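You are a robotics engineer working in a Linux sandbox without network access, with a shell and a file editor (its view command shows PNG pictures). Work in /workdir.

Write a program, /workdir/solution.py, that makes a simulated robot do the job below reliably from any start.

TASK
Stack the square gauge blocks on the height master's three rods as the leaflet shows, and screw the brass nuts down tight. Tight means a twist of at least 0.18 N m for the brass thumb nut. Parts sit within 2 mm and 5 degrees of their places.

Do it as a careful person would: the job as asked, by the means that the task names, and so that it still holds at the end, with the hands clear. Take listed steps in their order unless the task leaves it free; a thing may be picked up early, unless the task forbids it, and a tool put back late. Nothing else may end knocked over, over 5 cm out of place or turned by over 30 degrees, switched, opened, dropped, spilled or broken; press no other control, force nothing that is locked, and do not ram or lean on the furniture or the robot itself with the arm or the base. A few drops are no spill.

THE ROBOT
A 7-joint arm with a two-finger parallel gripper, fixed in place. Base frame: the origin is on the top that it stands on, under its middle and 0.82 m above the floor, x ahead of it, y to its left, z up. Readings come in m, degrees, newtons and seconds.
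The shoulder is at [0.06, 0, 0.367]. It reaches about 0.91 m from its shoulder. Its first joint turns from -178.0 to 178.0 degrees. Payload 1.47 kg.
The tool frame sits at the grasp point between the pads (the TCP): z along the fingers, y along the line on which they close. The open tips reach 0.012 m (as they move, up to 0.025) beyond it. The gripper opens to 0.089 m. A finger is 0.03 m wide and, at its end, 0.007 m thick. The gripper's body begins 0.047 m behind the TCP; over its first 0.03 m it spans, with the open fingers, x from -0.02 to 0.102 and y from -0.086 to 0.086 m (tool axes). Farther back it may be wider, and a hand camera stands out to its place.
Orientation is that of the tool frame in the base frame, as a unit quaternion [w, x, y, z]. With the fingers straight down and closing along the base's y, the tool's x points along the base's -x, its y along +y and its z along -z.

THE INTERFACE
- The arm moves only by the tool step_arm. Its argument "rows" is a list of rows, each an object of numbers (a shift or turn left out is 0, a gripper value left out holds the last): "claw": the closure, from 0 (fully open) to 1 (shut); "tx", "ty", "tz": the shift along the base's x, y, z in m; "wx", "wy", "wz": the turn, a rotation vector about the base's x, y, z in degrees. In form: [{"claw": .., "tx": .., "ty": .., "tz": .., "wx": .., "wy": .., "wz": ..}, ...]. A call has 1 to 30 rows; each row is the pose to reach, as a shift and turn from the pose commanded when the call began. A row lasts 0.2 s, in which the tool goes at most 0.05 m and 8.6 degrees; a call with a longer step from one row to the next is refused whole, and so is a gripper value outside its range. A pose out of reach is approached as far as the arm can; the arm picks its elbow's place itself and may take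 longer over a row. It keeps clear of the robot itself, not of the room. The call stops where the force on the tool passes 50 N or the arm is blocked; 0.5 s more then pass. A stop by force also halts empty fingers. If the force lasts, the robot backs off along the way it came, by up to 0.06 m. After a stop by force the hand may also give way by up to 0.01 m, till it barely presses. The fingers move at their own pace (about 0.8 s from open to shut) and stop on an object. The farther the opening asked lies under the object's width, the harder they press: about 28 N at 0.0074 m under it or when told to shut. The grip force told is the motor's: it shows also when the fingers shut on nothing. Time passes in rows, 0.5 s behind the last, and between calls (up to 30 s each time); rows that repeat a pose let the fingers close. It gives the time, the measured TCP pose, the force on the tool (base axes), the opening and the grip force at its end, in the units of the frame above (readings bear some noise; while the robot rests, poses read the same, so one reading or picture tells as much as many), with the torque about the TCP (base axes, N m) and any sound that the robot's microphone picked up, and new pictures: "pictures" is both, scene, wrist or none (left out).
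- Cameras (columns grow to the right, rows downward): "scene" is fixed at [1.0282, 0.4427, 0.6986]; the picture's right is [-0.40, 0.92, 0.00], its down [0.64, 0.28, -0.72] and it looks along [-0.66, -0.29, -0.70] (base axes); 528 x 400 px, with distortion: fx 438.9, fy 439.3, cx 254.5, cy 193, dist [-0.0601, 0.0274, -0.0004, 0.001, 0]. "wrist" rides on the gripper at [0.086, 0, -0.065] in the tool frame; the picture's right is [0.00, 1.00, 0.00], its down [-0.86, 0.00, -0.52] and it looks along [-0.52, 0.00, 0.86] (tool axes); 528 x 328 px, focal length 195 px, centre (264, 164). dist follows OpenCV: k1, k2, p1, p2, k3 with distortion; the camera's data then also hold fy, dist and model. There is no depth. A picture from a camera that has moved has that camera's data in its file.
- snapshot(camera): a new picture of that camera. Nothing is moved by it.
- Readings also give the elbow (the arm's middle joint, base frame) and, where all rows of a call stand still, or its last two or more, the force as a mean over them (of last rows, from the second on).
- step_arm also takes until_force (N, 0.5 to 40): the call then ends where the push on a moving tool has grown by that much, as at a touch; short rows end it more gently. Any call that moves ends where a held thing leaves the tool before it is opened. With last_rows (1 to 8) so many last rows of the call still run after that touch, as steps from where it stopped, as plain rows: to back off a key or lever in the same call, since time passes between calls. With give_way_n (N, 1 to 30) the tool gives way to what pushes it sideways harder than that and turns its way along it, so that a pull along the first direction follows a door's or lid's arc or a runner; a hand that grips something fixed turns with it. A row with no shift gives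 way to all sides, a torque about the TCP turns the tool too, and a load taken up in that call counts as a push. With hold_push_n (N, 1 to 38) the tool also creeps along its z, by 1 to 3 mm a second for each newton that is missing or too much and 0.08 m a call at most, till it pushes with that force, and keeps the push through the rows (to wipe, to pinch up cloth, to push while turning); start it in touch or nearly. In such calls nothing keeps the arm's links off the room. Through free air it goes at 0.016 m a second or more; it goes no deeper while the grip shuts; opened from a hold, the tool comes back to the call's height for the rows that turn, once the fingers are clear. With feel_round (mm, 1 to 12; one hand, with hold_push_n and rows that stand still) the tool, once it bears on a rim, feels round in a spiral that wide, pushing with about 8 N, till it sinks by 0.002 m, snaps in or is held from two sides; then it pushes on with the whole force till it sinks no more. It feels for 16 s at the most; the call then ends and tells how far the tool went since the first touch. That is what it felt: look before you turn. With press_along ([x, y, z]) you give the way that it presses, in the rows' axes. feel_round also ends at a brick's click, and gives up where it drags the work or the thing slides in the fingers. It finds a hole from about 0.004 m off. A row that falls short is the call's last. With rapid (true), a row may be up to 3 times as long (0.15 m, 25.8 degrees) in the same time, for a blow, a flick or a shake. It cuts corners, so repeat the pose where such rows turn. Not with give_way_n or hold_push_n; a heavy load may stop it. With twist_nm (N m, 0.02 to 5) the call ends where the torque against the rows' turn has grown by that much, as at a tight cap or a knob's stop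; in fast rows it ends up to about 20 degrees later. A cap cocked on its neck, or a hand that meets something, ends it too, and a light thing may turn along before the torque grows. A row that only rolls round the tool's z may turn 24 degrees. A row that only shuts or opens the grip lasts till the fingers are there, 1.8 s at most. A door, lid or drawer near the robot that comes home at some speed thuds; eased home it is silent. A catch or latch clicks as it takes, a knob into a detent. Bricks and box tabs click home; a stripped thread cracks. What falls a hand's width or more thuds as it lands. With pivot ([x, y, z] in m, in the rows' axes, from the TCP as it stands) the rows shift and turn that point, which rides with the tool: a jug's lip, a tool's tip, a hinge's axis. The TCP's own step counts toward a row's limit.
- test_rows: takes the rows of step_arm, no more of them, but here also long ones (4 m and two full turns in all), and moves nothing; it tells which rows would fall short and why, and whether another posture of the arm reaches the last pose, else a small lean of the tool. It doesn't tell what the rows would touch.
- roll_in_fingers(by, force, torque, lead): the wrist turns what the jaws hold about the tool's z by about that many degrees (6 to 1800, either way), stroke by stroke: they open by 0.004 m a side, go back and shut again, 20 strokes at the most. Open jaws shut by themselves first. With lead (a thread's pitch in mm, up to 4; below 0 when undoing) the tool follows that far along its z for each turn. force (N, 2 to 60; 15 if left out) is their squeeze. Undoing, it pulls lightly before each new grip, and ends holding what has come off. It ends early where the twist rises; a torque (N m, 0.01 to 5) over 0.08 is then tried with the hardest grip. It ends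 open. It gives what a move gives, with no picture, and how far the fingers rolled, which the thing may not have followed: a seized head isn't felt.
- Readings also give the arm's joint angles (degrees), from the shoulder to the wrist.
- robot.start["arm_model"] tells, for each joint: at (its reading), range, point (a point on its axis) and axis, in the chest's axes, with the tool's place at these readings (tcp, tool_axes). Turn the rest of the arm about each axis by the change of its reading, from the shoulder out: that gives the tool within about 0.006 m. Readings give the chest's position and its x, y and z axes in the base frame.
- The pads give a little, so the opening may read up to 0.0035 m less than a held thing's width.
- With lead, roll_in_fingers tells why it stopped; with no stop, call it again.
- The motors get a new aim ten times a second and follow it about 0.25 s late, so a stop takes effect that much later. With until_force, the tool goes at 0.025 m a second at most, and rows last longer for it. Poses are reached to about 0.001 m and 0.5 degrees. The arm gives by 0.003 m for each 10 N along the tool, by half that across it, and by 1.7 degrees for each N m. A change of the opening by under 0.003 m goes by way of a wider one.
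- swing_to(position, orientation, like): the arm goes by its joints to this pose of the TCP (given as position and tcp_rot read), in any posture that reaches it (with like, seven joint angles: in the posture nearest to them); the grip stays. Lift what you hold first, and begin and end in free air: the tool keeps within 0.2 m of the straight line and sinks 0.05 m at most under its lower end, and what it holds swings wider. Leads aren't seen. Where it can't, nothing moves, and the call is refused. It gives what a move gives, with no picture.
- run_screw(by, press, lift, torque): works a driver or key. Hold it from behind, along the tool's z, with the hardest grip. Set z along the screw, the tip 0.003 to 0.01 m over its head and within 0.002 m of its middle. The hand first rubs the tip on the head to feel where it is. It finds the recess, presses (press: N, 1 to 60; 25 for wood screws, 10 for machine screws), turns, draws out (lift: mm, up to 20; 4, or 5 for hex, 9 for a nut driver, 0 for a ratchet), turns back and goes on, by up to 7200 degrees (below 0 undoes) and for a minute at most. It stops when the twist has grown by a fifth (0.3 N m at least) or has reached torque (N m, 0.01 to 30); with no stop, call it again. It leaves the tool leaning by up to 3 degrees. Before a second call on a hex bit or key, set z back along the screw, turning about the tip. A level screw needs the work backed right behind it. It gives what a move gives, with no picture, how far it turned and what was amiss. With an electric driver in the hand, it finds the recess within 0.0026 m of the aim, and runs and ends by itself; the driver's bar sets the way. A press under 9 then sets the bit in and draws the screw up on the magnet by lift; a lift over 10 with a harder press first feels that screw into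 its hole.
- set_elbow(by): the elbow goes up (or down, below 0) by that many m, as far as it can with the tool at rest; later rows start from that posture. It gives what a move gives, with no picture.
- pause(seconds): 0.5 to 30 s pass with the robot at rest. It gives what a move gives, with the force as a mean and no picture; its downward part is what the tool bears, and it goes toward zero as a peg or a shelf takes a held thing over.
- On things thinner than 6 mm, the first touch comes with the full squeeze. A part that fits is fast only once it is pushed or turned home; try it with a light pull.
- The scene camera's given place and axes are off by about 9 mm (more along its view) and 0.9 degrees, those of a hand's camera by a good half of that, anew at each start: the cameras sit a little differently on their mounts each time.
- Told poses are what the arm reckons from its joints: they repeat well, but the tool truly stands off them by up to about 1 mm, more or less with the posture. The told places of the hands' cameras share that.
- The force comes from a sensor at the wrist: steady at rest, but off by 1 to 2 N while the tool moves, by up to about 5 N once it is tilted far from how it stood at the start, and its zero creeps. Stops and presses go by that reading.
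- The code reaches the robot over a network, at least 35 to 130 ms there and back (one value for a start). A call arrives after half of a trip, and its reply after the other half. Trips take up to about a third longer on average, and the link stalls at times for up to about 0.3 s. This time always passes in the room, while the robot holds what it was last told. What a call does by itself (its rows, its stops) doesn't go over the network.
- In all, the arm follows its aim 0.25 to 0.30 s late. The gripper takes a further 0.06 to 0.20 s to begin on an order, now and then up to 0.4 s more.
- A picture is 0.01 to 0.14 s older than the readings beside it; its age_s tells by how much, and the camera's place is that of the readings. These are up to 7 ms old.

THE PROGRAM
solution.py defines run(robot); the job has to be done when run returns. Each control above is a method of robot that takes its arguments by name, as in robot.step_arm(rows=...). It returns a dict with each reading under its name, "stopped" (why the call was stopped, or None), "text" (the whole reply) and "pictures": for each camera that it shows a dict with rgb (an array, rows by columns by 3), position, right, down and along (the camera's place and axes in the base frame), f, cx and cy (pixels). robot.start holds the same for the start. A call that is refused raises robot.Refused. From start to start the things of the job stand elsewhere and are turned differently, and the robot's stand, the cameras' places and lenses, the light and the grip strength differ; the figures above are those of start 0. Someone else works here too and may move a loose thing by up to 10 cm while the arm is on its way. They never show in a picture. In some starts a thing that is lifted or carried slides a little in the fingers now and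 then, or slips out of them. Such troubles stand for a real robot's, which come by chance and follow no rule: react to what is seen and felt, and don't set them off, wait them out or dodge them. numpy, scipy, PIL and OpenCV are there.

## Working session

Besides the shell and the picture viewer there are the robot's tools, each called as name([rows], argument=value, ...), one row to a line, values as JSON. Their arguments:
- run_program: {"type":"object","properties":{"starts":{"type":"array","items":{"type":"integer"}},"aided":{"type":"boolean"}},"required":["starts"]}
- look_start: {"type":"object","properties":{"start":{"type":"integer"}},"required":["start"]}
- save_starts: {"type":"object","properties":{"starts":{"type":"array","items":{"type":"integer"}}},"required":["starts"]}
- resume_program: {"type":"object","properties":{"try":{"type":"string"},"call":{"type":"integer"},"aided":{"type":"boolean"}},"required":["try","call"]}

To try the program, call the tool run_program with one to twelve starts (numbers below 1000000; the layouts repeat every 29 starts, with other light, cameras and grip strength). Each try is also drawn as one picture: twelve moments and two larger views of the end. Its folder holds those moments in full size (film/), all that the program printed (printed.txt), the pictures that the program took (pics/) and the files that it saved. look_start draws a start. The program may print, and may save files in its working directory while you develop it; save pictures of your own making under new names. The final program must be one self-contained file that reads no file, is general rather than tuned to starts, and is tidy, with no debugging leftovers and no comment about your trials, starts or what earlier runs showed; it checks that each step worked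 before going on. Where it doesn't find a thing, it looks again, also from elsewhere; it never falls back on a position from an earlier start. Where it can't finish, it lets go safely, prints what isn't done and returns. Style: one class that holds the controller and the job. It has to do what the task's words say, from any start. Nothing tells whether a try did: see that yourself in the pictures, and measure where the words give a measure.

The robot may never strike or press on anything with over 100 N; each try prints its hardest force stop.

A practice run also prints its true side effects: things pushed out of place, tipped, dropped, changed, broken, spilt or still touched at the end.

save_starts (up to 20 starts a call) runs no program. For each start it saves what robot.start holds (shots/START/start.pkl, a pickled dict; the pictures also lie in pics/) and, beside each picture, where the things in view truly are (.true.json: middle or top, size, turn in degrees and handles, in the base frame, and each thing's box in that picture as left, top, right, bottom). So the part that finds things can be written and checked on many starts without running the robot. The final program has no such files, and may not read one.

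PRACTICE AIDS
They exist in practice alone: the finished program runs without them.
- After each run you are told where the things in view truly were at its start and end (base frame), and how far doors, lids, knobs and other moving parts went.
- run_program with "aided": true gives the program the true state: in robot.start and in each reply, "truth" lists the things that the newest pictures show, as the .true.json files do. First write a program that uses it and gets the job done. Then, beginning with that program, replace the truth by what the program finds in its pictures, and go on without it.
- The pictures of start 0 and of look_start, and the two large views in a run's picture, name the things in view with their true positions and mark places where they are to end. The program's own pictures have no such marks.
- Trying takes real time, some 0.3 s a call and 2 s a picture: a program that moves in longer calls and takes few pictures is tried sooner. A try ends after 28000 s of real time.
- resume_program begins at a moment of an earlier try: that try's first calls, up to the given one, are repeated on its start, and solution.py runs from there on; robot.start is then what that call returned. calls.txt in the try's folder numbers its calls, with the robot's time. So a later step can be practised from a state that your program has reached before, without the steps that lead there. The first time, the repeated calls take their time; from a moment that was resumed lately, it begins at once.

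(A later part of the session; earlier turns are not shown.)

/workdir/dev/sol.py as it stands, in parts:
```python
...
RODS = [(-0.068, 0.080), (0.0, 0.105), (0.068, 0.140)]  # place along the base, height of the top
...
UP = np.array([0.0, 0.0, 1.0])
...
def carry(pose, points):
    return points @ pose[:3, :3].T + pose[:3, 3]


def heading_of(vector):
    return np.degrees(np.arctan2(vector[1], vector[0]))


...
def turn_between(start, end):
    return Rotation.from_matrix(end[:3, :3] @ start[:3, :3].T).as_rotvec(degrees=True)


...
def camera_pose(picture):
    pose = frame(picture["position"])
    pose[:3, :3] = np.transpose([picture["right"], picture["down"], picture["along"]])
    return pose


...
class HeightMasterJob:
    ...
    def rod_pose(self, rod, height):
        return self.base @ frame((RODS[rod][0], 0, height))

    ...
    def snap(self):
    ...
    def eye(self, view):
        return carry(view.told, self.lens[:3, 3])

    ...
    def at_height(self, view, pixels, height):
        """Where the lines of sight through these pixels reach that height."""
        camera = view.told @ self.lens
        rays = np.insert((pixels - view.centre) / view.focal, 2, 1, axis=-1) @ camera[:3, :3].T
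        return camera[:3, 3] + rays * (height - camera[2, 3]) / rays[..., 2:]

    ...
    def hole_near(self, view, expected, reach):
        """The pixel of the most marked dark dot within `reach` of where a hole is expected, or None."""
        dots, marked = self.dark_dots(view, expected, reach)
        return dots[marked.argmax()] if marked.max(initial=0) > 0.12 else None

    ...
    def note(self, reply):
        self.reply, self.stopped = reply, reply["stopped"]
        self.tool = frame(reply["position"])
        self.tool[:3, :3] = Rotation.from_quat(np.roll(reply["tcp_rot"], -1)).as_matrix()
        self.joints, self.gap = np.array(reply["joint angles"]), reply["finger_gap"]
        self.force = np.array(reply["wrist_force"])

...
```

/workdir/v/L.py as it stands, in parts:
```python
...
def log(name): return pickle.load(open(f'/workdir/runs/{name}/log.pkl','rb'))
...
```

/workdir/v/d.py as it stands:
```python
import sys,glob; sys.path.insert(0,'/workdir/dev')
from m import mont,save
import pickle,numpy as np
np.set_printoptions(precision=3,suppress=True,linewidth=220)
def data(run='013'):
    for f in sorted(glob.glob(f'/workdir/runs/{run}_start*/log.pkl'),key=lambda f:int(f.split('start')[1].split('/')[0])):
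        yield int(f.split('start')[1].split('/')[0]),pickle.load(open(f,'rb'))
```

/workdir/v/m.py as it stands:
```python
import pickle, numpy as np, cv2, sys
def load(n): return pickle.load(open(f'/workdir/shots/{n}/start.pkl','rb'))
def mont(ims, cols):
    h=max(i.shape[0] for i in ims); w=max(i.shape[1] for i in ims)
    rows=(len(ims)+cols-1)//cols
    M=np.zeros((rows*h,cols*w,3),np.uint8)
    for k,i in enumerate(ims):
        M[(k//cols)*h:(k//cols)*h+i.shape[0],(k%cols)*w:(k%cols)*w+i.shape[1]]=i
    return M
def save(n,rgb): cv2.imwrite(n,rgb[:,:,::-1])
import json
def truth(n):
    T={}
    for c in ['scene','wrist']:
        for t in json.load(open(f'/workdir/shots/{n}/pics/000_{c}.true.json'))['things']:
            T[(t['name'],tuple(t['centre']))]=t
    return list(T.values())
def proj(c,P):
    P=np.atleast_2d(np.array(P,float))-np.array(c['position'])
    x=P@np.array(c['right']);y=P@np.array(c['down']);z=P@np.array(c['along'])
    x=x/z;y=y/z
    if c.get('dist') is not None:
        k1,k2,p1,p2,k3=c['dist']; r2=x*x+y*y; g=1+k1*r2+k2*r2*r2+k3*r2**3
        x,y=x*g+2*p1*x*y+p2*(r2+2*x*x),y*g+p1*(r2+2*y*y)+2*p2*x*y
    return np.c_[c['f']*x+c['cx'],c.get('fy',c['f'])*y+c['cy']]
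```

```bash
cd /workdir; python v/L.py 014_start3 218 256; python v/L.py 014_start0 50 125
```

```text
218 p8 g/pick_up/glide [2] tx=12.3,ty=6.9,tz=-67.6 until_force=6 | t317 [574.4, 482.1, 31.0] F[0.0, 0.3, 0.1] Mz-0.02 g36.0 
219 p8 g/pick_up/set_gap [1]   | t318 [574.4, 482.5, 31.5] F[0.6, 0.0, 0.6] Mz-0.02 g24.0 
220 p8 g/pick_up/g/held_hole/snap snapshot
      # held_hole -> [ 0.0002 -0.0003  0.0092]
221 p8 g/pick_up [4] tx=-12.4,ty=-7.6,tz=68.5  | t320 [561.6, 474.7, 99.2] F[0.0, 0.7, -1.4] Mz-0.03 g24.0 
      # pick_up -> True
222 p8 g/put_on_ro/g/approach/travel swing_to | t322 [476.5, 311.2, 200.7] F[0.0, 0.3, -1.2] Mz-0.01 g24.0 
      # approach -> True
223 p8 g/put_on_ro/g/allow_for/g/held_hole/snap snapshot
      # held_hole -> [-0.0001 -0.0011  0.0092]
      # allow_for_slide -> None
224 p8 g/put_on_ro/glide [1] tx=0.5,tz=-21.2  | t323 [477.7, 311.5, 179.4] F[0.3, 0.5, -1.4] Mz0.00 g24.0 
225 p8 g/put_on_ro/g/lower_ove [1] tz=-16.9 until_force=5 | t324 [477.7, 311.8, 162.2] F[-0.1, 0.4, -1.3] Mz-0.01 g24.0 
226 p8 g/put_on_ro/g/lower_ove [1]   | t325 [477.7, 311.7, 162.4] F[-0.2, 0.2, -1.3] Mz-0.01 g24.0 
227 p8 g/put_on_ro/g/lower_ove [1] tz=-27.9 until_force=5 | t327 [478.1, 312.2, 139.6] F[0.2, 0.4, -0.1] Mz-0.01 g24.0 stopped in row 1: the force on the tool changed by as much a
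      # lower_over_rod -> True
228 p8 g/put_on_ro/let_go/set_gap [1]   | t328 [477.0, 312.0, 139.6] F[0.2, 0.2, 0.3] Mz0.00 g36.0 
229 p8 g/put_on_ro [2] tz=51.9  | t329 [476.8, 311.0, 191.2] F[0.2, 0.1, -0.2] Mz0.00 g35.5 
      # put_on_rod -> True
230 p9 g/pick_up/g/approach/travel/glide [2] tz=40.0  | t331 [477.1, 311.7, 231.1] F[0.3, 0.5, 0.1] Mz-0.01 g36.0 
231 p9 g/pick_up/g/approach/travel swing_to | t333 [582.6, 269.5, 98.1] F[0.3, 0.4, 0.2] Mz-0.01 g36.0 
      # approach -> True
232 p9 g/pick_up/g/look_agai/snap snapshot
      # look_again -> True
233 p9 g/pick_up/glide [1]   | t334 [582.4, 269.6, 98.3] F[0.1, 0.7, -0.3] Mz-0.01 g36.0 
234 p9 g/pick_up/glide [2] tx=0.4,tz=-70.3 until_force=6 | t337 [583.3, 269.1, 27.7] F[0.4, 0.4, -0.1] Mz-0.01 g35.5 
235 p9 g/pick_up/set_gap [1]   | t338 [583.2, 269.7, 27.6] F[0.1, 0.9, -0.1] Mz-0.01 g25.9 
236 p9 g/pick_up/g/held_hole/snap snapshot
      # held_hole -> [-0.0006 -0.0007  0.0062]
237 p9 g/pick_up [4] tz=70.0  | t340 [582.5, 269.3, 96.8] F[0.0, 0.3, -0.7] Mz-0.01 g25.9 
      # pick_up -> True
238 p9 g/put_on_ro/g/approach/travel swing_to | t342 [397.2, 208.1, 178.1] F[0.1, 0.5, -0.3] Mz-0.01 g25.9 
239 p9 g/put_on_ro/g/approach/travel/glide [2] tx=0.3,tz=-40.1  | t343 [397.7, 207.9, 137.5] F[0.5, 0.3, -0.8] Mz-0.01 g25.9 
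      # approach -> True
240 p9 g/put_on_ro/g/allow_for/g/held_hole/snap snapshot
      # held_hole -> [-0.0013 -0.0004  0.0062]
      # allow_for_slide -> None
241 p9 g/put_on_ro/glide [1] tz=-21.9,wz=-0.3  | t344 [397.1, 208.6, 115.9] F[-0.2, 0.6, -0.5] Mz-0.01 g25.9 
242 p9 g/put_on_ro/g/lower_ove [1] tz=-18.8 until_force=5 | t345 [398.1, 208.5, 107.0] F[0.7, 0.7, 0.0] Mz-0.02 g25.9 stopped in row 1: the force on the tool changed by as much a
243 p9 g/put_on_ro/g/lower_ove/g/feel_for_ [3]  hold_push_n=8,feel_round=5,press_along=[0, 0, -1] | t363 [396.1, 208.4, 98.2] F[-10.0, 0.4, 11.0] Mz-0.04 g25.7 
      # feel_for_hole -> None
244 p9 g/put_on_ro/g/lower_ove [1] tz=-1.1 until_force=5 | t364 [396.3, 208.2, 97.7] F[-9.8, -0.6, 12.2] Mz-0.01 g25.7 
245 p9 g/put_on_ro/g/lower_ove [1] tx=-4.8,ty=-0.6  | t364 [396.3, 208.0, 97.4] F[-0.1, 1.6, 5.8] Mz0.00 g25.7 
      # lower_over_rod -> False
246 p9 g/put_on_ro [1] tz=30.2  | t365 [391.2, 203.8, 113.4] F[3.5, 3.4, -23.0] Mz0.02 g26.4 
      # put_on_rod -> False
247 p9 g/put_down/g/approach/travel swing_to | t367 [558.7, 267.4, 175.1] F[0.7, -0.3, -0.3] Mz0.00 g0.0 the held thing left the tool; the commanded pose is now the 
      # approach -> False
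      # put_down -> None
248 p9 g/search/inspect/look/set_gap [1]   | t369 [557.2, 268.3, 174.6] F[0.3, 0.4, 0.3] Mz-0.01 g88.3 
249 p9 g/search/inspect/look/travel swing_to | t370 [552.0, 278.4, 136.1] F[0.1, -0.3, -0.7] Mz-0.02 g88.3 
250 p9 g/search/inspect/look/snap snapshot
251 p9 g/search/inspect/look/travel swing_to | t372 [593.3, 202.4, 111.6] F[-0.1, 0.5, 0.5] Mz0.01 g88.3 
252 p9 g/search/inspect/look/snap snapshot
253 p9 g/search/inspect/look/travel swing_to | t375 [569.8, 274.0, 136.6] F[-0.2, 0.5, 0.1] Mz-0.02 g88.3 
254 p9 g/search/inspect/look/snap snapshot
255 p9 g/search/inspect/look/travel swing_to | t377 [459.6, 277.0, 243.7] F[0.1, 0.3, 0.0] Mz-0.01 g88.3 
256 p9 g/search/inspect/look/travel/glide [3] tx=0.5,tz=-80.2  | t378 [460.9, 276.4, 163.6] F[0.3, 0.2, 0.7] Mz-0.01 g88.3 
50 p0 g/put_on_ro/g/lower_ove [2] tz=-53.0 until_force=5 | t73 [384.5, 103.3, 52.6] F[0.3, 0.3, 0.2] Mz0.00 g24.0 stopped in row 2: the force on the tool changed by as much a
      # lower_over_rod -> True
51 p0 g/put_on_ro/let_go/set_gap [1]   | t74 [384.4, 103.3, 52.5] F[0.1, 0.2, 0.2] Mz0.00 g35.5 
52 p0 g/put_on_ro [2] tz=75.1  | t75 [384.3, 102.9, 127.3] F[0.3, -0.1, 0.2] Mz0.00 g35.5 
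      # put_on_rod -> True
53 p1 g/pick_up/g/approach/travel/glide [2] tz=40.0  | t76 [384.7, 103.2, 167.6] F[0.2, 0.3, 0.2] Mz0.00 g35.5 
54 p1 g/pick_up/g/approach/travel swing_to | t80 [385.6, 334.9, 109.6] F[0.1, 0.0, 0.0] Mz0.00 g35.5 
      # approach -> True
55 p1 g/pick_up/g/look_agai/snap snapshot
      # look_again -> True
56 p1 g/pick_up/glide [1] tx=0.7,ty=-0.7,tz=0.4,wz=-2.3  | t80 [386.5, 333.6, 111.1] F[-0.2, -0.1, 0.0] Mz0.00 g35.5 
57 p1 g/pick_up/glide [2] ty=0.6,tz=-71.1,wx=-0.4 until_force=6 | t84 [385.8, 334.4, 40.0] F[0.0, 0.0, 0.1] Mz-0.01 g35.5 
58 p1 g/pick_up/set_gap [1]   | t85 [385.7, 334.2, 39.9] F[0.1, -0.4, 0.4] Mz0.00 g24.0 
59 p1 g/pick_up/g/held_hole/snap snapshot
      # held_hole -> [ 0.0001 -0.      0.0142]
60 p1 g/pick_up [4] tz=70.0  | t86 [385.4, 333.6, 109.5] F[0.1, 0.0, -0.8] Mz-0.01 g24.0 
      # pick_up -> True
61 p1 g/put_on_ro/g/approach/travel swing_to | t89 [427.4, 155.5, 215.2] F[0.1, 0.1, -1.2] Mz-0.01 g24.0 
62 p1 g/put_on_ro/g/approach/travel/glide [2] tz=-40.2,wx=0.3  | t90 [426.8, 155.4, 175.1] F[-0.1, 0.0, -1.2] Mz0.00 g24.0 
      # approach -> True
63 p1 g/put_on_ro/g/allow_for/g/held_hole/snap snapshot
      # held_hole -> [-0.0015  0.0012  0.0142]
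      # allow_for_slide -> None
64 p1 g/put_on_ro/glide [1] tx=0.7,ty=0.6,tz=-22.2,wx=-0.3  | t91 [427.9, 156.2, 152.5] F[-0.1, 0.3, -0.9] Mz0.00 g24.0 
65 p1 g/put_on_ro/g/lower_ove [1] tz=-16.6 until_force=5 | t92 [427.2, 156.2, 144.1] F[-1.5, -0.1, -0.1] Mz-0.01 g24.0 stopped in row 1: the force on the tool changed by as much a
66 p1 g/put_on_ro/g/lower_ove/g/feel_for_ [3]  hold_push_n=8,feel_round=5,press_along=[0, 0, -1] | t101 [425.0, 154.8, 64.2] F[0.2, -0.3, 0.2] Mz-0.01 g24.0 
      # feel_for_hole -> None
67 p1 g/put_on_ro/g/lower_ove [1] tz=-6.3 until_force=5 | t102 [424.9, 154.8, 63.0] F[-0.2, -0.1, 1.0] Mz-0.01 g24.0 stopped in row 1: the force on the tool changed by as much a
      # lower_over_rod -> True
68 p1 g/put_on_ro/let_go/set_gap [1]   | t103 [425.0, 154.8, 62.9] F[-0.1, 0.0, 0.3] Mz-0.01 g35.5 
69 p1 g/put_on_ro [3] tz=102.0  | t104 [424.4, 154.5, 164.8] F[0.1, 0.1, 0.3] Mz-0.01 g35.5 
      # put_on_rod -> True
70 p2 g/pick_up/g/approach/travel/glide [2] tz=40.0  | t108 [424.0, 154.1, 205.3] F[-0.1, 0.0, 0.1] Mz-0.01 g35.5 
71 p2 g/pick_up/g/approach/travel swing_to | t113 [612.0, 429.2, 120.4] F[-0.2, -0.1, 0.4] Mz-0.03 g35.5 
      # approach -> True
72 p2 g/pick_up/g/look_agai/snap snapshot
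      # look_again -> True
73 p2 g/pick_up/glide [1] tx=0.3,ty=-0.3,tz=-0.3,wz=-0.7  | t114 [611.8, 428.7, 120.1] F[-0.5, -0.1, 0.4] Mz-0.04 g35.5 
74 p2 g/pick_up/glide [2] tx=1.9,ty=28.6,tz=-64.0,wx=0.3,wy=-0.4 until_force=6 | t117 [615.0, 456.5, 55.4] F[0.0, -0.6, 0.3] Mz-0.01 g35.5 
75 p2 g/pick_up/set_gap [1]   | t118 [614.6, 457.1, 55.7] F[-0.6, 0.4, 0.6] Mz-0.05 g24.0 
76 p2 g/pick_up/g/held_hole/snap snapshot
      # held_hole -> [ 0.0005 -0.0015  0.0242]
77 p2 g/pick_up [4] tx=-1.4,ty=-28.4,tz=63.9  | t120 [613.4, 428.6, 119.9] F[-0.2, 0.0, -1.9] Mz-0.03 g24.0 
      # pick_up -> True
78 p2 g/put_on_ro/g/approach/travel swing_to | t122 [478.7, 201.5, 226.4] F[0.2, 0.3, -2.9] Mz0.01 g24.0 
      # approach -> True
79 p2 g/put_on_ro/g/allow_for/g/held_hole/snap snapshot
      # held_hole -> [ 0.0004 -0.001   0.0242]
      # allow_for_slide -> None
80 p2 g/put_on_ro/glide [1] tz=-22.6  | t123 [478.8, 201.5, 203.2] F[0.2, 0.2, -2.9] Mz0.00 g24.0 
81 p2 g/put_on_ro/g/lower_ove [1] tz=-16.4 until_force=5 | t124 [478.0, 201.6, 187.5] F[0.2, 0.2, -2.9] Mz0.01 g24.0 
82 p2 g/put_on_ro/g/lower_ove [1]   | t125 [478.1, 201.7, 187.7] F[-0.2, 0.1, -2.8] Mz0.00 g24.0 
83 p2 g/put_on_ro/g/lower_ove [3] tz=-113.9 until_force=5 | t130 [477.8, 201.9, 78.8] F[0.1, 0.2, -2.9] Mz0.00 g24.0 stopped in row 3: the force on the tool changed by as much a
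      # lower_over_rod -> True
84 p2 g/put_on_ro/let_go/set_gap [1]   | t131 [477.8, 201.9, 78.8] F[0.1, 0.3, -0.8] Mz0.00 g36.0 
85 p2 g/put_on_ro [4] tz=137.0  | t133 [478.2, 200.9, 216.6] F[0.1, 0.2, -0.6] Mz0.00 g36.0 
      # put_on_rod -> True
86 p3 g/pick_up/g/approach/travel swing_to | t135 [589.7, 199.1, 98.1] F[-0.1, 0.2, 0.0] Mz-0.01 g36.0 
      # approach -> True
87 p3 g/pick_up/g/look_agai/snap snapshot
      # look_again -> True
88 p3 g/pick_up/glide [1] tx=-0.3,ty=-0.5,wz=-0.9  | t136 [588.9, 198.3, 98.3] F[0.1, -0.2, 0.1] Mz-0.01 g36.0 
89 p3 g/pick_up/glide [2] tx=0.5,ty=0.3,tz=-70.3,wz=-0.4 until_force=6 | t139 [589.6, 198.6, 27.7] F[-0.2, 0.2, 0.1] Mz-0.01 g36.0 
90 p3 g/pick_up/set_gap [1]   | t140 [589.7, 198.2, 27.8] F[0.3, -0.2, 0.3] Mz-0.01 g24.0 
91 p3 g/pick_up/g/held_hole/snap snapshot
      # held_hole -> [-0.0006 -0.0012  0.0067]
92 p3 g/pick_up [4] tz=70.0  | t142 [589.3, 198.9, 97.4] F[0.0, 0.3, -0.6] Mz-0.01 g24.0 
      # pick_up -> True
93 p3 g/put_on_ro/g/approach/travel swing_to | t144 [384.6, 102.8, 178.1] F[-0.2, 0.0, -0.6] Mz-0.01 g24.0 
94 p3 g/put_on_ro/g/approach/travel/glide [2] ty=-0.3,tz=-40.1  | t145 [384.8, 102.9, 137.7] F[0.2, -0.2, -0.5] Mz-0.01 g24.0 
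      # approach -> True
95 p3 g/put_on_ro/g/allow_for/g/held_hole/snap snapshot
      # held_hole -> [-0.0004 -0.0012  0.0067]
      # allow_for_slide -> None
96 p3 g/put_on_ro/glide [1] tx=-0.4,ty=-0.7,tz=-21.9,wy=-0.5,wz=-0.4  | t146 [384.0, 101.7, 115.4] F[0.0, 0.2, -0.2] Mz-0.01 g24.0 
97 p3 g/put_on_ro/g/lower_ove [1] tz=-16.6 until_force=5 | t147 [384.7, 102.6, 99.9] F[0.0, 2.8, 0.5] Mz-0.01 g24.0 
98 p3 g/put_on_ro/g/lower_ove [1] ty=1.3  | t148 [384.7, 102.7, 99.7] F[-0.1, 0.9, -0.4] Mz-0.01 g24.0 
99 p3 g/put_on_ro/g/lower_ove [1] tz=-33.9 until_force=5 | t150 [384.6, 103.0, 68.0] F[0.4, -0.1, 0.4] Mz-0.01 g24.0 stopped in row 1: the force on the tool changed by as much a
      # lower_over_rod -> True
100 p3 g/put_on_ro/let_go/set_gap [1]   | t151 [384.5, 103.0, 67.9] F[-0.1, -0.2, 0.3] Mz-0.01 g35.5 
101 p3 g/put_on_ro [2] tz=59.9  | t152 [383.9, 103.1, 127.7] F[-0.1, 0.2, 0.0] Mz-0.02 g35.5 
      # put_on_rod -> True
102 p4 g/pick_up/g/approach/travel swing_to | t160 [275.1, 1.0, 105.0] F[-0.1, 0.2, -0.7] Mz0.00 g35.5 
      # approach -> True
103 p4 g/pick_up/g/look_agai/snap snapshot
      # look_again -> True
104 p4 g/pick_up/glide [1] tx=0.5,ty=0.6  | t161 [276.2, 1.8, 105.2] F[0.0, 0.1, -0.8] Mz-0.01 g35.5 
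105 p4 g/pick_up/glide [2] tx=-15.1,ty=1.5,tz=-68.5 until_force=6 | t166 [261.2, 2.6, 37.2] F[0.1, 0.1, -0.5] Mz-0.01 g35.5 
106 p4 g/pick_up/set_gap [1]   | t167 [261.0, 2.8, 37.0] F[0.1, 0.5, -0.7] Mz0.00 g24.0 
107 p4 g/pick_up/g/held_hole/snap snapshot
      # held_hole -> [ 0.0004 -0.0002  0.0117]
108 p4 g/pick_up [4] tx=14.5,ty=-1.7,tz=68.5  | t168 [274.9, 1.6, 105.7] F[0.0, 0.2, -1.5] Mz0.00 g24.0 
      # pick_up -> True
109 p4 g/put_on_ro/g/approach/travel swing_to | t172 [423.8, 151.7, 171.9] F[-0.5, -0.2, -0.3] Mz-0.02 g24.0 
      # approach -> True
110 p4 g/put_on_ro/g/allow_for/g/held_hole/snap snapshot
      # held_hole -> [ 0.0025 -0.0014  0.0117]
      # allow_for_slide -> None
111 p4 g/put_on_ro/glide [1] ty=-0.4,tz=-21.9  | t172 [423.6, 151.1, 149.5] F[-0.7, 0.0, -0.1] Mz-0.03 g24.0 
112 p4 g/put_on_ro/g/lower_ove [1] tz=-16.5 until_force=5 | t174 [423.4, 151.1, 133.3] F[-0.4, -0.1, -0.2] Mz-0.03 g24.0 
113 p4 g/put_on_ro/g/lower_ove [1]   | t174 [423.3, 151.0, 133.4] F[-0.4, 0.0, -0.5] Mz-0.02 g24.0 
114 p4 g/put_on_ro/g/lower_ove [2] tz=-48.4 until_force=5 | t176 [423.3, 150.9, 114.0] F[-1.6, -0.5, -0.2] Mz-0.02 g24.0 stopped in row 2: the force on the tool changed by as much a
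115 p4 g/put_on_ro/g/lower_ove [1] tx=-0.5  | t177 [423.3, 150.9, 113.9] F[-1.0, -0.4, -0.2] Mz-0.02 g24.0 
116 p4 g/put_on_ro/g/lower_ove [1] tz=-28.9 until_force=5 | t179 [423.2, 150.7, 90.0] F[-1.4, -0.4, 1.3] Mz-0.03 g24.0 stopped in row 1: the force on the tool changed by as much a
      # lower_over_rod -> True
117 p4 g/put_on_ro/let_go/set_gap [1]   | t180 [423.3, 150.7, 90.0] F[-0.3, -0.1, 0.6] Mz-0.02 g35.5 
118 p4 g/put_on_ro [2] tz=72.0  | t181 [422.5, 150.9, 161.8] F[-0.4, -0.2, 0.5] Mz-0.02 g35.5 
      # put_on_rod -> True
119 p5 g/pick_up/g/approach/travel swing_to | t188 [288.3, 66.9, 142.3] F[0.1, -0.1, -1.0] Mz0.00 g35.5 
120 p5 g/pick_up/g/approach/travel/glide [2] tx=0.3,ty=-0.3,tz=-40.2  | t189 [288.7, 66.3, 102.1] F[0.1, -0.2, -1.1] Mz-0.02 g35.5 
      # approach -> True
121 p5 g/pick_up/g/look_agai/snap snapshot
      # look_again -> True
122 p5 g/pick_up/glide [1] ty=0.5,wy=-0.3,wz=-0.7  | t190 [288.7, 66.2, 101.8] F[0.0, 0.2, -1.0] Mz0.00 g35.5 
123 p5 g/pick_up/glide [2] tx=-26.2,ty=12.0,tz=-63.7,wy=0.4 until_force=6 | t193 [262.0, 79.1, 38.9] F[0.3, 0.3, -1.1] Mz0.02 g35.5 
124 p5 g/pick_up/set_gap [1]   | t195 [261.8, 78.9, 38.3] F[0.2, 0.2, -1.2] Mz0.01 g24.0 
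125 p5 g/pick_up/g/held_hole/snap snapshot
      # held_hole -> [ 0.     -0.0006  0.0167]
```

```bash
cd /workdir/v; cat > t8.py <<'E'
from L import *
from sol import *
warnings.simplefilter('ignore')
def job(D):
    class R:
        start=D['start']; Refused=KeyError
        def snapshot(s,camera): return s.rep
    r=R(); j=HeightMasterJob(r); j.lens=D['lens']; j.base=D['base']; return j,r
def view(j,r,e):
    r.rep=e['reply']; j.note(e['reply']); return j.snap()
if __name__=='__main__':
  for name in sys.argv[1:]:
    D=log(name); j,r=job(D); print(name,'lens',j.lens[:3,3]*1000,Rotation.from_matrix(j.lens[:3,:3]).as_rotvec(degrees=True),'base',j.base[:2,3],heading_of(j.base[:3,0]))
    for e in D['log']:
        if e['call']=='snapshot' and 'held_hole' in e['stack']:
            v=view(j,r,e); p=j.parts[e['part']]
            pose=j.tool@e['held']; bore=carry(pose,UP*(p.size[2]/2-.0008)); px=j.hole_near(v,bore,.015)
            h=None if px is None else (carry(inv(pose),j.at_height(v,px,bore[2]))[:2]*1000).round(2)
            T=[t for t in e['reply']['truth'] if p.kind in t['name'] and norm(t['centre']-pose[:3,3])<.01]
            s=f"{e['part']} dtool {((j.tool-e['tool0'])[:3,3]*1000).round(1)} hole {h} true {(carry(inv(pose),np.array(T[0]['centre']))*1000).round(1) if T else None}"
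            if 'allow_for_slide' in e['stack']: rod=j.rod_pose(p.rod,0)[:2,3]
            print(s)
        if e['call']=='step_arm' and 'lower_over_rod' in e['stack']:
            j.note(e['reply']); pose=j.tool@e['held']; b=carry(pose,-UP*p.size[2]/2)
            print('       ',((b[:2]-rod)*1000).round(1),round((b[2]-RODS[p.rod][1])*1000,1),np.round(j.force,1),'S' if j.stopped else '', 'FEEL' if 'feel_round' in e['kw'] else '')
E
python t8.py 014_start0 014_start3; python - <<'E'
from L import *
D=log('014_start0'); e=[e for e in D['log'] if e['call']=='snapshot'][-1]; print(e['reply'].keys()); print(e['reply']['text'])
for e in log('014_start3')['log']:
    if 'feel_round' in e.get('kw',{}): print(e['reply']['text'])
E
```

```text
014_start0 lens [-8.5332 -0.8874 -9.3455] [ 0.4464  0.4468 -0.427 ] base [0.4272 0.1556] 51.300000000000004
dict_keys(['stopped', 'text', 'taken', 'truth', 'pictures'])
taken
time: 113.5
position: [0.4383, 0.2614, 0.0634]
tcp_rot: [0.003, -0.441, 0.898, -0.001]
wrist_force: [0.3, 0.3, -1.6]
mean force: [0.27, -0.03, -0.61]
moment: [-0.04, 0.04, 0.0]
finger_gap: 0.024
finger_force: 27.1
joint angles: [35.9, 28.3, -1.0, 130.2, 0.6, 21.2, 162.1]
elbow: [0.2102, 0.1081, 0.5999]
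joints allow a turn about the tool's z of: [60.0, -360.0]
the tool went since the first touch: [-0.0014, -0.0009, -0.0798]
chest position: [-0.0001, 0.0001, 0.3671]
chest axes: [[1.0, 0.0, 0.0], [0.0, 1.0, 0.0], [0.0, 0.0, 1.0]]
time: 242.3
position: [0.4808, 0.3145, 0.1008]
tcp_rot: [-0.002, 0.947, -0.321, 0.0]
wrist_force: [-0.5, 0.0, 0.1]
mean force: [0.2, -0.15, 0.9]
moment: [-0.09, -0.03, 0.0]
finger_gap: 0.024
finger_force: 27.7
joint angles: [37.0, 31.0, -0.3, 115.7, 0.6, 33.2, 73.8]
elbow: [0.2169, 0.118, 0.5912]
joints allow a turn about the tool's z of: [140.0, -290.0]
the tool went since the first touch: [0.0, -0.001, -0.0648]
chest position: [-0.0001, 0.0001, 0.3671]
chest axes: [[1.0, 0.0, 0.0], [0.0, 1.0, 0.0], [0.0, 0.0, 1.0]]
stopped in row 3: it sank and bears again, or is held from two sides; the commanded pose is now the measured one
time: 362.7
position: [0.3961, 0.2084, 0.0982]
tcp_rot: [-0.009, 0.321, 0.947, 0.005]
wrist_force: [-10.0, 0.4, 11.0]
mean force: [0.0, -0.67, 7.22]
moment: [-0.08, 0.18, -0.04]
finger_gap: 0.0257
finger_force: 28.3
joint angles: [25.9, 14.8, 5.2, 144.3, -0.8, 21.2, -110.8]
elbow: [0.1709, 0.0591, 0.6369]
joints allow a turn about the tool's z of: [330.0, -110.0]
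the tool went since the first touch: [-0.001, 0.0006, -0.0034]
chest position: [-0.0002, 0.0001, 0.3671]
chest axes: [[1.0, 0.0, 0.0002], [0.0, 1.0, 0.0001], [-0.0002, -0.0001, 1.0]]Traceback (most recent call last):
  File "/workdir/v/t8.py", line 16, in <module>
    v=view(j,r,e); p=j.parts[e['part']]
  File "/workdir/v/t8.py", line 10, in view
    r.rep=e['reply']; j.note(e['reply']); return j.snap()
                      ~~~~~~^^^^^^^^^^^^
  File "/workdir/dev/sol.py", line 841, in note
    self.tool = frame(reply["position"])
                      ~~~~~^^^^^^^^^^^^
KeyError: 'position'
```

```bash
cd /workdir/v; sed -i "s/r.rep=e\['reply'\]; j.note(e\['reply'\]); return j.snap()/r.rep=e['reply']; j.tool=camera_pose(r.rep['pictures']['wrist'])@inv(j.mount); j.gap=e['gap']; return j.snap()/" t8.py; python t8.py 014_start0 014_start3
```

```text
014_start0 lens [-8.5332 -0.8874 -9.3455] [ 0.4464  0.4468 -0.427 ] base [0.4272 0.1556] 51.300000000000004
0 dtool [0.9 1.1 0.2] hole [-1.24 -1.14] true [-2.7 -0.1 -0.2]
0 dtool [ 0.5  1.  -0.2] hole [ 0.57 -0.92] true [-3.   0.4 -2.3]
        [-0.3  0.8] -9.2 [-0.1  0.  -0.4]  
        [-0.4  0.8] -9.0 [-0.1  0.  -0.4]  
        [-0.3  0.7] -55.0 [0.3 0.3 0.2] S 
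1 dtool [ 1.5  0.2 -0.1] hole [-1.12 -1.09] true [-2.7 -0.6  0.1]
1 dtool [ 0.8 -0.6 -0. ] hole [-1.55  0.2 ] true [-1.9 -1.7 -0.2]
        [-0.3  0.1] -0.8 [-1.5 -0.1 -0.1] S 
        [-1.  -1.3] -80.7 [ 0.2 -0.3  0.2]  FEEL
        [-1.1 -1.3] -81.9 [-0.2 -0.1  1. ] S 
2 dtool [0.5 0.6 0.4] hole [ 0.16 -0.86] true [-1.4  0.7 -0.4]
2 dtool [0.1 0.4 0.2] hole [ 0.29 -0.6 ] true [-0.8  0.7 -0.8]
        [-0.7  0.1] -8.3 [ 0.2  0.2 -2.9]  
        [-0.6  0.2] -8.1 [-0.2  0.1 -2.8]  
        [-0.9  0.4] -117.0 [ 0.1  0.2 -2.9] S 
3 dtool [ 0.5  1.3 -0.1] hole [-2.1  -0.85] true [-2.9  0.1  0.6]
3 dtool [ 0.6  0.8 -0.2] hole [-1.64 -1.3 ] true [-3.2  0.7 -0.2]
        [0.5 0.3] -7.9 [0.  2.8 0.5]  
        [0.5 0.4] -8.1 [-0.1  0.9 -0.4]  
        [0.4 0.7] -39.8 [ 0.4 -0.1  0.4] S 
4 dtool [ 0.2 -0.3 -0. ] hole [ 0.64 -0.48] true [ 0.8 -0.7  0.5]
4 dtool [0.8 0.9 0.2] hole [ 1.39 -1.3 ] true [-1.4  0.2  0.4]
        [-0.6 -0.3] -8.7 [-0.4 -0.1 -0.2]  
        [-0.7 -0.4] -8.6 [-0.4  0.  -0.5]  
        [-0.7 -0.5] -28.0 [-1.6 -0.5 -0.2] S 
        [-0.7 -0.5] -28.1 [-1.  -0.4 -0.2]  
        [-0.7 -0.7] -52.0 [-1.4 -0.4  1.3] S 
5 dtool [ 0.4 -0.2  0.4] hole [ 0.69 -0.52] true [0.5 0.2 0.1]
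5 dtool [-0.3  0.3  0.3] hole [ 2.34 -0.09] true [ 0.7  0.5 -1.6]
        [-0.8  0.2] -9.3 [ 0.2  0.1 -2. ]  
        [-0.7  0.1] -9.1 [ 0.1  0.2 -2.1]  
        [-0.4 -0.6] -34.8 [ 2.9 -0.3 -6.7] S 
        [-0.5 -0.6] -34.5 [ 0.6 -1.6 -7. ]  
        [-0.3 -0.7] -35.4 [-0.8 -2.3 -6.1] S 
        [-0.4 -0.6] -34.6 [-0.8  0.1 -4.7]  
        [-0.3 -0.6] -34.8 [-0.8 -0.8 -2.4] S 
        [-0.4 -0.6] -34.8 [-1.2  1.7 -1. ]  
        [-0.2 -0.8] -65.4 [-1.   1.4 -0.1] S 
6 dtool [0.9 0.9 0.1] hole [-1.45 -0.72] true [-3.  -0.2 -0. ]
6 dtool [0.6 1.  0.3] hole [-2.   -0.93] true [-2.8  0.2  0.1]
        [0.4 0.5] -7.9 [0.  2.7 0.2]  
        [0.3 0.5] -9.1 [-0.2  0.4 -0.5]  
        [0.2 0.8] -22.0 [0.1 0.2 0.6] S 
7 dtool [1.  0.8 0.1] hole [-1.02 -0.4 ] true [-3.7 -0.5  0.4]
7 dtool [ 1.1  1.  -0. ] hole [-0.09 -1.35] true [-3.6  0.6 -1.7]
        [0.2 0.7] -9.4 [ 0.   2.1 -0.7]  
        [0.1 1.2] -9.2 [-0.2 -0.3 -0.4]  
        [0.9 1.7] -25.2 [-1.1 -0.5  1.3] S 
8 dtool [0.4 0.9 0.1] hole [-1.18 -0.76] true [-1.9  0.6 -0.1]
8 dtool [0.9 1.  0.2] hole [-0.77 -1.07] true [-2.3  0.1  0. ]
        [0.3 0.7] -10.8 [-1.6 -1.1 -2. ]  
        [0.2 0.6] -10.1 [-0.9 -0.4 -1.7]  
        [-0.1  0.4] -32.2 [-0.9 -0.3  0.3] S 
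9 dtool [1.3 0.6 0. ] hole [-1.33 -0.63] true [-2.4 -0.3 -0. ]
9 dtool [ 0.4  0.9 -0.2] hole [-1.69 -0.51] true [-2.8  0.3  0.5]
        [-0.4  0.3] -6.0 [-0.2 -0.3  0.5] S 
10 dtool [1.1 1.1 0. ] hole [-1.5  -0.62] true [-2.5  0.  -0. ]
10 dtool [ 0.7  1.  -0. ] hole [-1.59 -0.54] true [-1.8  0.2  0.2]
        [-0.3  0.3] -6.1 [-0.4  0.   0.7] S 
11 dtool [ 0.1 -0.2  0.2] hole [ 0.67 -0.48] true [ 1.6 -0.5 -0.2]
11 dtool [0.2 0.  0.4] hole [ 0.86 -0.38] true [ 1.5 -0.  -0.5]
        [ 0.8 -0.6] -1.8 [-0.3 -0.9 -0.3] S 
        [ 0.5 -1.3] -8.4 [1.9 0.6 8.6]  FEEL
        [ 0.5 -1.3] -8.4 [ 0.2 -1.3  0.7] S 
014_start3 lens [ 3.009   2.5832 11.2596] [-0.1509  0.0291 -0.8405] base [0.439  0.2619] 52.385
0 dtool [ 0.6  0.7 -0.4] hole [-1.79 -0.61] true [-3.  -0.   0.4]
0 dtool [ 0.5  0.7 -0.2] hole [-1.56 -0.6 ] true [-2.2 -0.7 -0.3]
        [-0.2  0.2] -9.1 [ 0.  -0.2 -0.8]  
        [-0.2  0.2] -8.9 [ 0.  -0.2 -0.9]  
        [0.2 0.2] -57.0 [-0.1  0.5  0.5] S 
1 dtool [ 0.6 -0.1 -0.1] hole [-0.21  0.82] true [0.1 0.2 0.1]
1 dtool [ 0.2 -0.2 -0.2] hole [-0.18  0.6 ] true [-0.7  0.3 -0. ]
        [-0.6  0.6] -1.1 [-0.1 -0.4 -0.7] S 
        [-1.  -1.3] -81.9 [ 0.3  0.3 -1.6]  FEEL
        [-0.3 -0.6] -82.1 [ 0.  -0.5  0. ] S 
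2 dtool [ 0.4  0.7 -0. ] hole [-0.67 -0.09] true [-2.6  0.4 -0. ]
2 dtool [0.2 0.5 0.3] hole [-0.57  0.12] true [-1.7  0.6 -0.4]
        [-0.7 -0.1] -9.7 [-0.8  0.1 -1.8]  
        [-0.7 -0.1] -9.5 [-0.4  0.1 -1.9]  
        [-1.  -0.1] -117.2 [ 0.1  0.4 -1.9] S 
3 dtool [ 0.5  0.7 -0.2] hole [-1.1  -0.15] true [-2.5 -0.5  0.7]
3 dtool [ 0.7  0.5 -0.4] hole [-0.98 -0.83] true [-1.7 -0.2  0.5]
        [ 0.4 -0.5] -8.3 [-0.7  1.9  0.1]  
        [ 0.4 -0.6] -8.4 [-0.5  0.8  0. ]  
        [ 0.1 -0.5] -37.2 [0.1 0.6 0.2] S 
4 dtool [ 0.5  0.9 -0.1] hole [-1.03 -0.64] true [-2.3 -0.6  0.6]
4 dtool [ 0.8  0.  -0.3] hole [-1.01 -0.7 ] true [-2.7 -0.2  0.1]
        [-0.4  0.7] -9.9 [-0.1  0.1 -0.8]  
        [-0.1  0.8] -9.6 [-0.2  0.  -0.9]  
        [0.  0.8] -52.1 [-0.2  0.   0.9] S 
5 dtool [ 1.  -0.  -0.1] hole [-1.37  0.58] true [-1.  -0.9  0.6]
5 dtool [ 1.1 -0.   0.4] hole [ -9.36 -18.68] true [-1.3 -0.8  0.3]
        [ 0.6 -0.4] -2.2 [ 0.  -0.8 -0.8] S 
        [ 0.6 -1.5] -67.0 [-0.5  0.   0.1] S FEEL
        [ 0.7 -1.4] -67.0 [-0.5  0.2  0.6] S 
6 dtool [ 1.2  0.7 -0.1] hole [-1.01  0.47] true [-1.5 -0.6  0.1]
6 dtool [ 0.9  0.3 -0. ] hole [-1.11 -1.15] true [-0.9 -0.8 -0.1]
        [ 0.1 -0.7] -8.9 [ 0.8 -2.1 -0.4]  
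        [ 0.1 -0.7] -9.1 [ 0.7 -0.5 -0.4]  
        [ 0.4 -0.7] -22.1 [-0.3 -0.2  0.5] S 
7 dtool [0.8 0.9 0.1] hole [-1.11 -0.5 ] true [-2.4 -1.3  0.4]
7 dtool [ 0.5  0.8 -0.2] hole [-1.15 -0.53] true [-2.5 -1.   0.1]
        [-0.1  0.6] -8.9 [ 0.1  0.3 -1. ]  
        [-0.2  0.6] -8.7 [ 0.3  0.3 -1. ]  
        [-0.   0.8] -26.8 [-0.3  0.1  0.3] S 
8 dtool [ 0.7  0.6 -0.2] hole [-1.26 -0.64] true [-2.3 -1.2  0.2]
8 dtool [ 1.   1.  -0.1] hole [-1.31 -0.67] true [-2.5 -1.2  0.1]
8 dtool [ 0.7  1.  -0.1] hole [-1.42 -1.16] true [-3.2 -0.4 -0.1]
        [0.7 0.6] -9.3 [-0.1  0.4 -1.3]  
        [0.7 0.4] -9.1 [-0.2  0.2 -1.3]  
        [1.1 1. ] -31.9 [ 0.2  0.4 -0.1] S 
9 dtool [ 0.3  0.7 -0.2] hole [-1.18 -0.1 ] true [-1.5  0.3  0.2]
9 dtool [ 0.3  0.1 -0.1] hole [-1.07 -0.05] true [-0.6  0.8  0.2]
        [0.6 0.4] -0.6 [0.7 0.7 0. ] S 
        [-1.8  0.8] -9.4 [-10.    0.4  11. ]  FEEL
        [-1.6  0.5] -9.9 [-9.8 -0.6 12.2]  
        [-1.4  0.3] -10.2 [-0.1  1.6  5.8]  
```

```bash
cd /workdir/v; cat > t9.py <<'E'
from t8 import *
for name in sys.argv[1:]:
    D=log(name); j,r=job(D); print(j.mount, D['start']['pictures']['wrist'].keys())
    print({k:v for k,v in D['start']['pictures']['wrist'].items() if k!='rgb'})
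    L=[e for e in D['log'] if e['call']!='say']
    for k,e in enumerate(L):
        if e['call']=='snapshot' and k%3==0:
            c=camera_pose(e['reply']['pictures']['wrist']); m=inv(e['tool0'])@c
            print(k,L[k-1]['call'],(m[:3,3]*1000).round(1),turn_between(j.mount,m).round(2),'world',((c@inv(j.mount)-e['tool0'])[:3,3]*1000).round(1),round(heading_of(e['tool0'][:3,0])))
E
python t9.py 014_start0
```

```text
[[ 0.0009 -0.8554 -0.5179  0.0857]
 [ 1.      0.0003  0.0012  0.0003]
 [-0.0009 -0.5179  0.8554 -0.0644]
 [ 0.      0.      0.      1.    ]] dict_keys(['position', 'right', 'down', 'along', 'f', 'cx', 'cy', 'age_s', 'rgb'])
{'position': array([0.4406, 0.0919, 0.3289]), 'right': array([0.0011, 1.    , 0.0009]), 'down': array([ 0.8554, -0.0014,  0.5179]), 'along': array([ 0.5179,  0.0002, -0.8554]), 'f': 195.1, 'cx': 264.0, 'cy': 164.0, 'age_s': 0.097}
3 swing_to [ 86.6  -0.4 -64.5] [0.03 0.03 0.04] world [ 1.1 -0.4  0.5] -63
9 swing_to [ 85.9   0.7 -65. ] [ 0.04  0.16 -0.08] world [0.4 0.3 0.5] 114
15 swing_to [ 85.8  -0.6 -64.6] [ 0.13  0.02 -0.08] world [ 0.7 -0.6  0.2] -121
21 swing_to [ 86.6   0.5 -64.5] [0.01 0.07 0.03] world [ 0.6  0.8 -0. ] 55
30 swing_to [ 85.9   0.6 -64.7] [0.05 0.03 0.03] world [-0.   0.2  0.2] 132
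45 step_arm [ 86.7   0.3 -64.3] [0.08 0.06 0.05] world [ 0.5  1.  -0.2] 52
54 swing_to [ 86.7  -1.  -64.6] [ 0.12  0.05 -0.04] world [1.7 0.6 0.2] -32
75 step_arm [ 86.4   1.  -64.6] [0.09 0.01 0.01] world [0.5 0.6 0.4] 87
78 swing_to [ 85.8   0.8 -64.6] [0.   0.06 0.04] world [0.1 0.4 0.2] 141
90 step_arm [ 86.9   0.9 -64.5] [0.01 0.11 0.12] world [ 0.5  1.3 -0.1] 88
102 swing_to [ 85.5   0.5 -64.6] [0.06 0.07 0.01] world [0.2 0.  0.1] 173
120 step_arm [ 85.9   0.4 -64.5] [-0.02 -0.13 -0.04] world [0.2 0.1 0.3] 156
147 step_arm [ 86.8   0.1 -64.6] [0.03 0.11 0.02] world [0.9 0.9 0.1] 31
168 step_arm [ 87.1   0.7 -64.2] [0.09 0.06 0.03] world [ 1.1  1.  -0. ] 51
177 swing_to [ 86.7   0.4 -64.7] [-0.05  0.18 -0.01] world [0.5 1.1 0. ] 72
201 step_arm [ 86.5   0.3 -64.5] [0.06 0.15 0.07] world [ 0.4  0.9 -0.2] 52
285 step_arm [ 86.8   0.3 -64.5] [-0.05  0.06  0.06] world [ 0.7  1.  -0. ] 52
594 step_arm [ 85.5   0.8 -64.9] [0.1  0.03 0.1 ] world [0.2 0.  0.4] 142
```

```bash
cd /workdir/v; cat > t10.py <<'E'
from t8 import *
from d import data
def fit(P,name):
    A=np.vstack([np.c_[t[:3,:3],np.eye(3)] for t,c in P]); b=np.concatenate([c[:3,3]-t[:3,3] for t,c in P])
    x=np.linalg.lstsq(A,b,rcond=None)[0]; res=(b-A@x).reshape(-1,3)*1000
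    print(name,len(P),(x*1000).round(2),'res',res.std(0).round(2),np.abs(res).max(0).round(1)); return res
for n,D in data(): fit([(l['tool'],camera_pose(l['pic'])) for l in D['log']],n)
for name in sys.argv[1:]:
    D=log(name); L=[e for e in D['log'] if e['call']!='say']
    S=[(k,e) for k,e in enumerate(L) if e['call']=='snapshot']
    res=fit([(e['tool0'],camera_pose(e['reply']['pictures']['wrist'])) for k,e in S],name)
    if name==sys.argv[1]:
      for (k,e),r in list(zip(S,res))[::2]: print(k,L[k-1]['call'],e['stack'][-2],r.round(1),(e['tool0'][:3,3]*1000).round(),round(heading_of(e['tool0'][:3,0])))
E
python t10.py 014_start0 014_start3
```

```text
0 21 [ 86.38  -0.04 -64.72   0.65   0.14  -0.25] res [0.16 0.22 0.2 ] [0.4 0.4 0.5]
1 24 [ 86.28  -0.01 -64.81  -0.36   0.49  -0.13] res [0.22 0.28 0.19] [0.5 0.6 0.3]
2 24 [ 86.24   0.23 -64.36  -0.7   -0.47   0.26] res [0.31 0.56 0.21] [0.8 2.5 0.5]
3 23 [ 86.46   0.02 -64.96   0.59   0.27  -0.36] res [0.18 0.19 0.29] [0.4 0.4 0.8]
4 26 [ 86.29   0.02 -64.8   -0.56   0.13  -0.24] res [0.34 0.24 0.36] [1.2 0.7 1.5]
5 22 [ 86.21   0.   -64.56  -0.01   0.5    0.07] res [0.18 0.18 0.17] [0.6 0.4 0.4]
7 22 [ 86.29  -0.03 -64.64   0.44  -0.58  -0.11] res [0.17 0.2  0.19] [0.3 0.5 0.6]
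11 24 [ 86.38  -0.   -64.7    0.18   0.65  -0.14] res [0.23 0.26 0.32] [0.5 0.5 0.9]
13 19 [ 86.32  -0.   -64.6   -0.2    0.43   0.01] res [0.15 0.14 0.16] [0.2 0.3 0.5]
14 21 [ 86.26  -0.04 -64.83   0.6   -0.24  -0.21] res [0.16 0.18 0.14] [0.4 0.4 0.4]
20 22 [ 86.3    0.   -64.86  -0.42   0.65  -0.22] res [0.21 0.26 0.28] [0.4 0.5 0.9]
27 27 [ 86.33   0.05 -64.71   0.35  -0.21  -0.1 ] res [0.22 0.18 0.29] [0.6 0.5 0.7]
014_start0 52 [ 86.18  -0.05 -64.26   0.7    0.21   0.32] res [0.2  0.19 0.17] [0.5 0.5 0.5]
3 swing_to look [-0.3 -0.3  0.1] [443. 197. 343.] -63
7 swing_to look [ 0.  -0.   0.3] [446. 186. 342.] 116
11 swing_to look [-0.2  0.3  0. ] [519. 292. 340.] 54
15 swing_to look [-0.  -0.1 -0. ] [418. 151. 178.] -121
19 swing_to look [-0.1 -0.2  0.2] [444. 166. 197.] -5
23 swing_to look [0.3 0.1 0.3] [419. 184. 197.] 110
28 step_arm look [-0.1 -0.2  0.3] [603. 294. 132.] 117
32 swing_to look [-0.2 -0.1 -0. ] [585. 380. 111.] 132
37 swing_to look_again [ 0.1  0.1 -0.1] [482. 334.  98.] 41
45 step_arm held_hole [-0.1  0.  -0.3] [385. 102. 138.] 52
58 step_arm held_hole [ 0.  -0.  -0.1] [386. 334.  40.] -34
71 swing_to look_again [-0.   0.2  0. ] [612. 429. 120.] 87
78 swing_to held_hole [ 0.2  0.1 -0.2] [479. 202. 226.] 141
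90 step_arm held_hole [ 0.3  0.5 -0.1] [590. 198.  28.] 88
102 swing_to look_again [ 0.1  0.2 -0.1] [275.   1. 105.] 173
109 swing_to held_hole [ 0.  -0.1 -0. ] [424. 152. 172.] 51
124 step_arm held_hole [ 0.3 -0.2 -0. ] [262.  79.  38.] 156
143 step_arm look_again [ 0.1  0.1 -0.5] [298.  40.  98.] 34
151 step_arm held_hole [-0.2  0.1  0.2] [388. 108. 137.] 51
164 step_arm held_hole [-0.  -0.2 -0.1] [662. 371.  31.] 22
177 swing_to look_again [-0.1  0.1  0.1] [535. 435.  98.] 72
184 swing_to held_hole [0.1 0.1 0.1] [469. 208. 198.] 51
197 step_arm held_hole [-0.  -0.2  0.1] [609. 282.  28.] 0
277 step_arm look_again [-0.2  0.2  0.1] [548. 351.  98.] 30
285 step_arm held_hole [-0.   0.1 -0.1] [427. 156. 163.] 52
590 step_arm held_hole [-0.1  0.1  0.1] [441. 376.  29.] 180
014_start3 87 [ 86.34   0.03 -64.59   0.56   0.21  -0.1 ] res [0.27 0.24 0.51] [1.5 1.  3.5]
```

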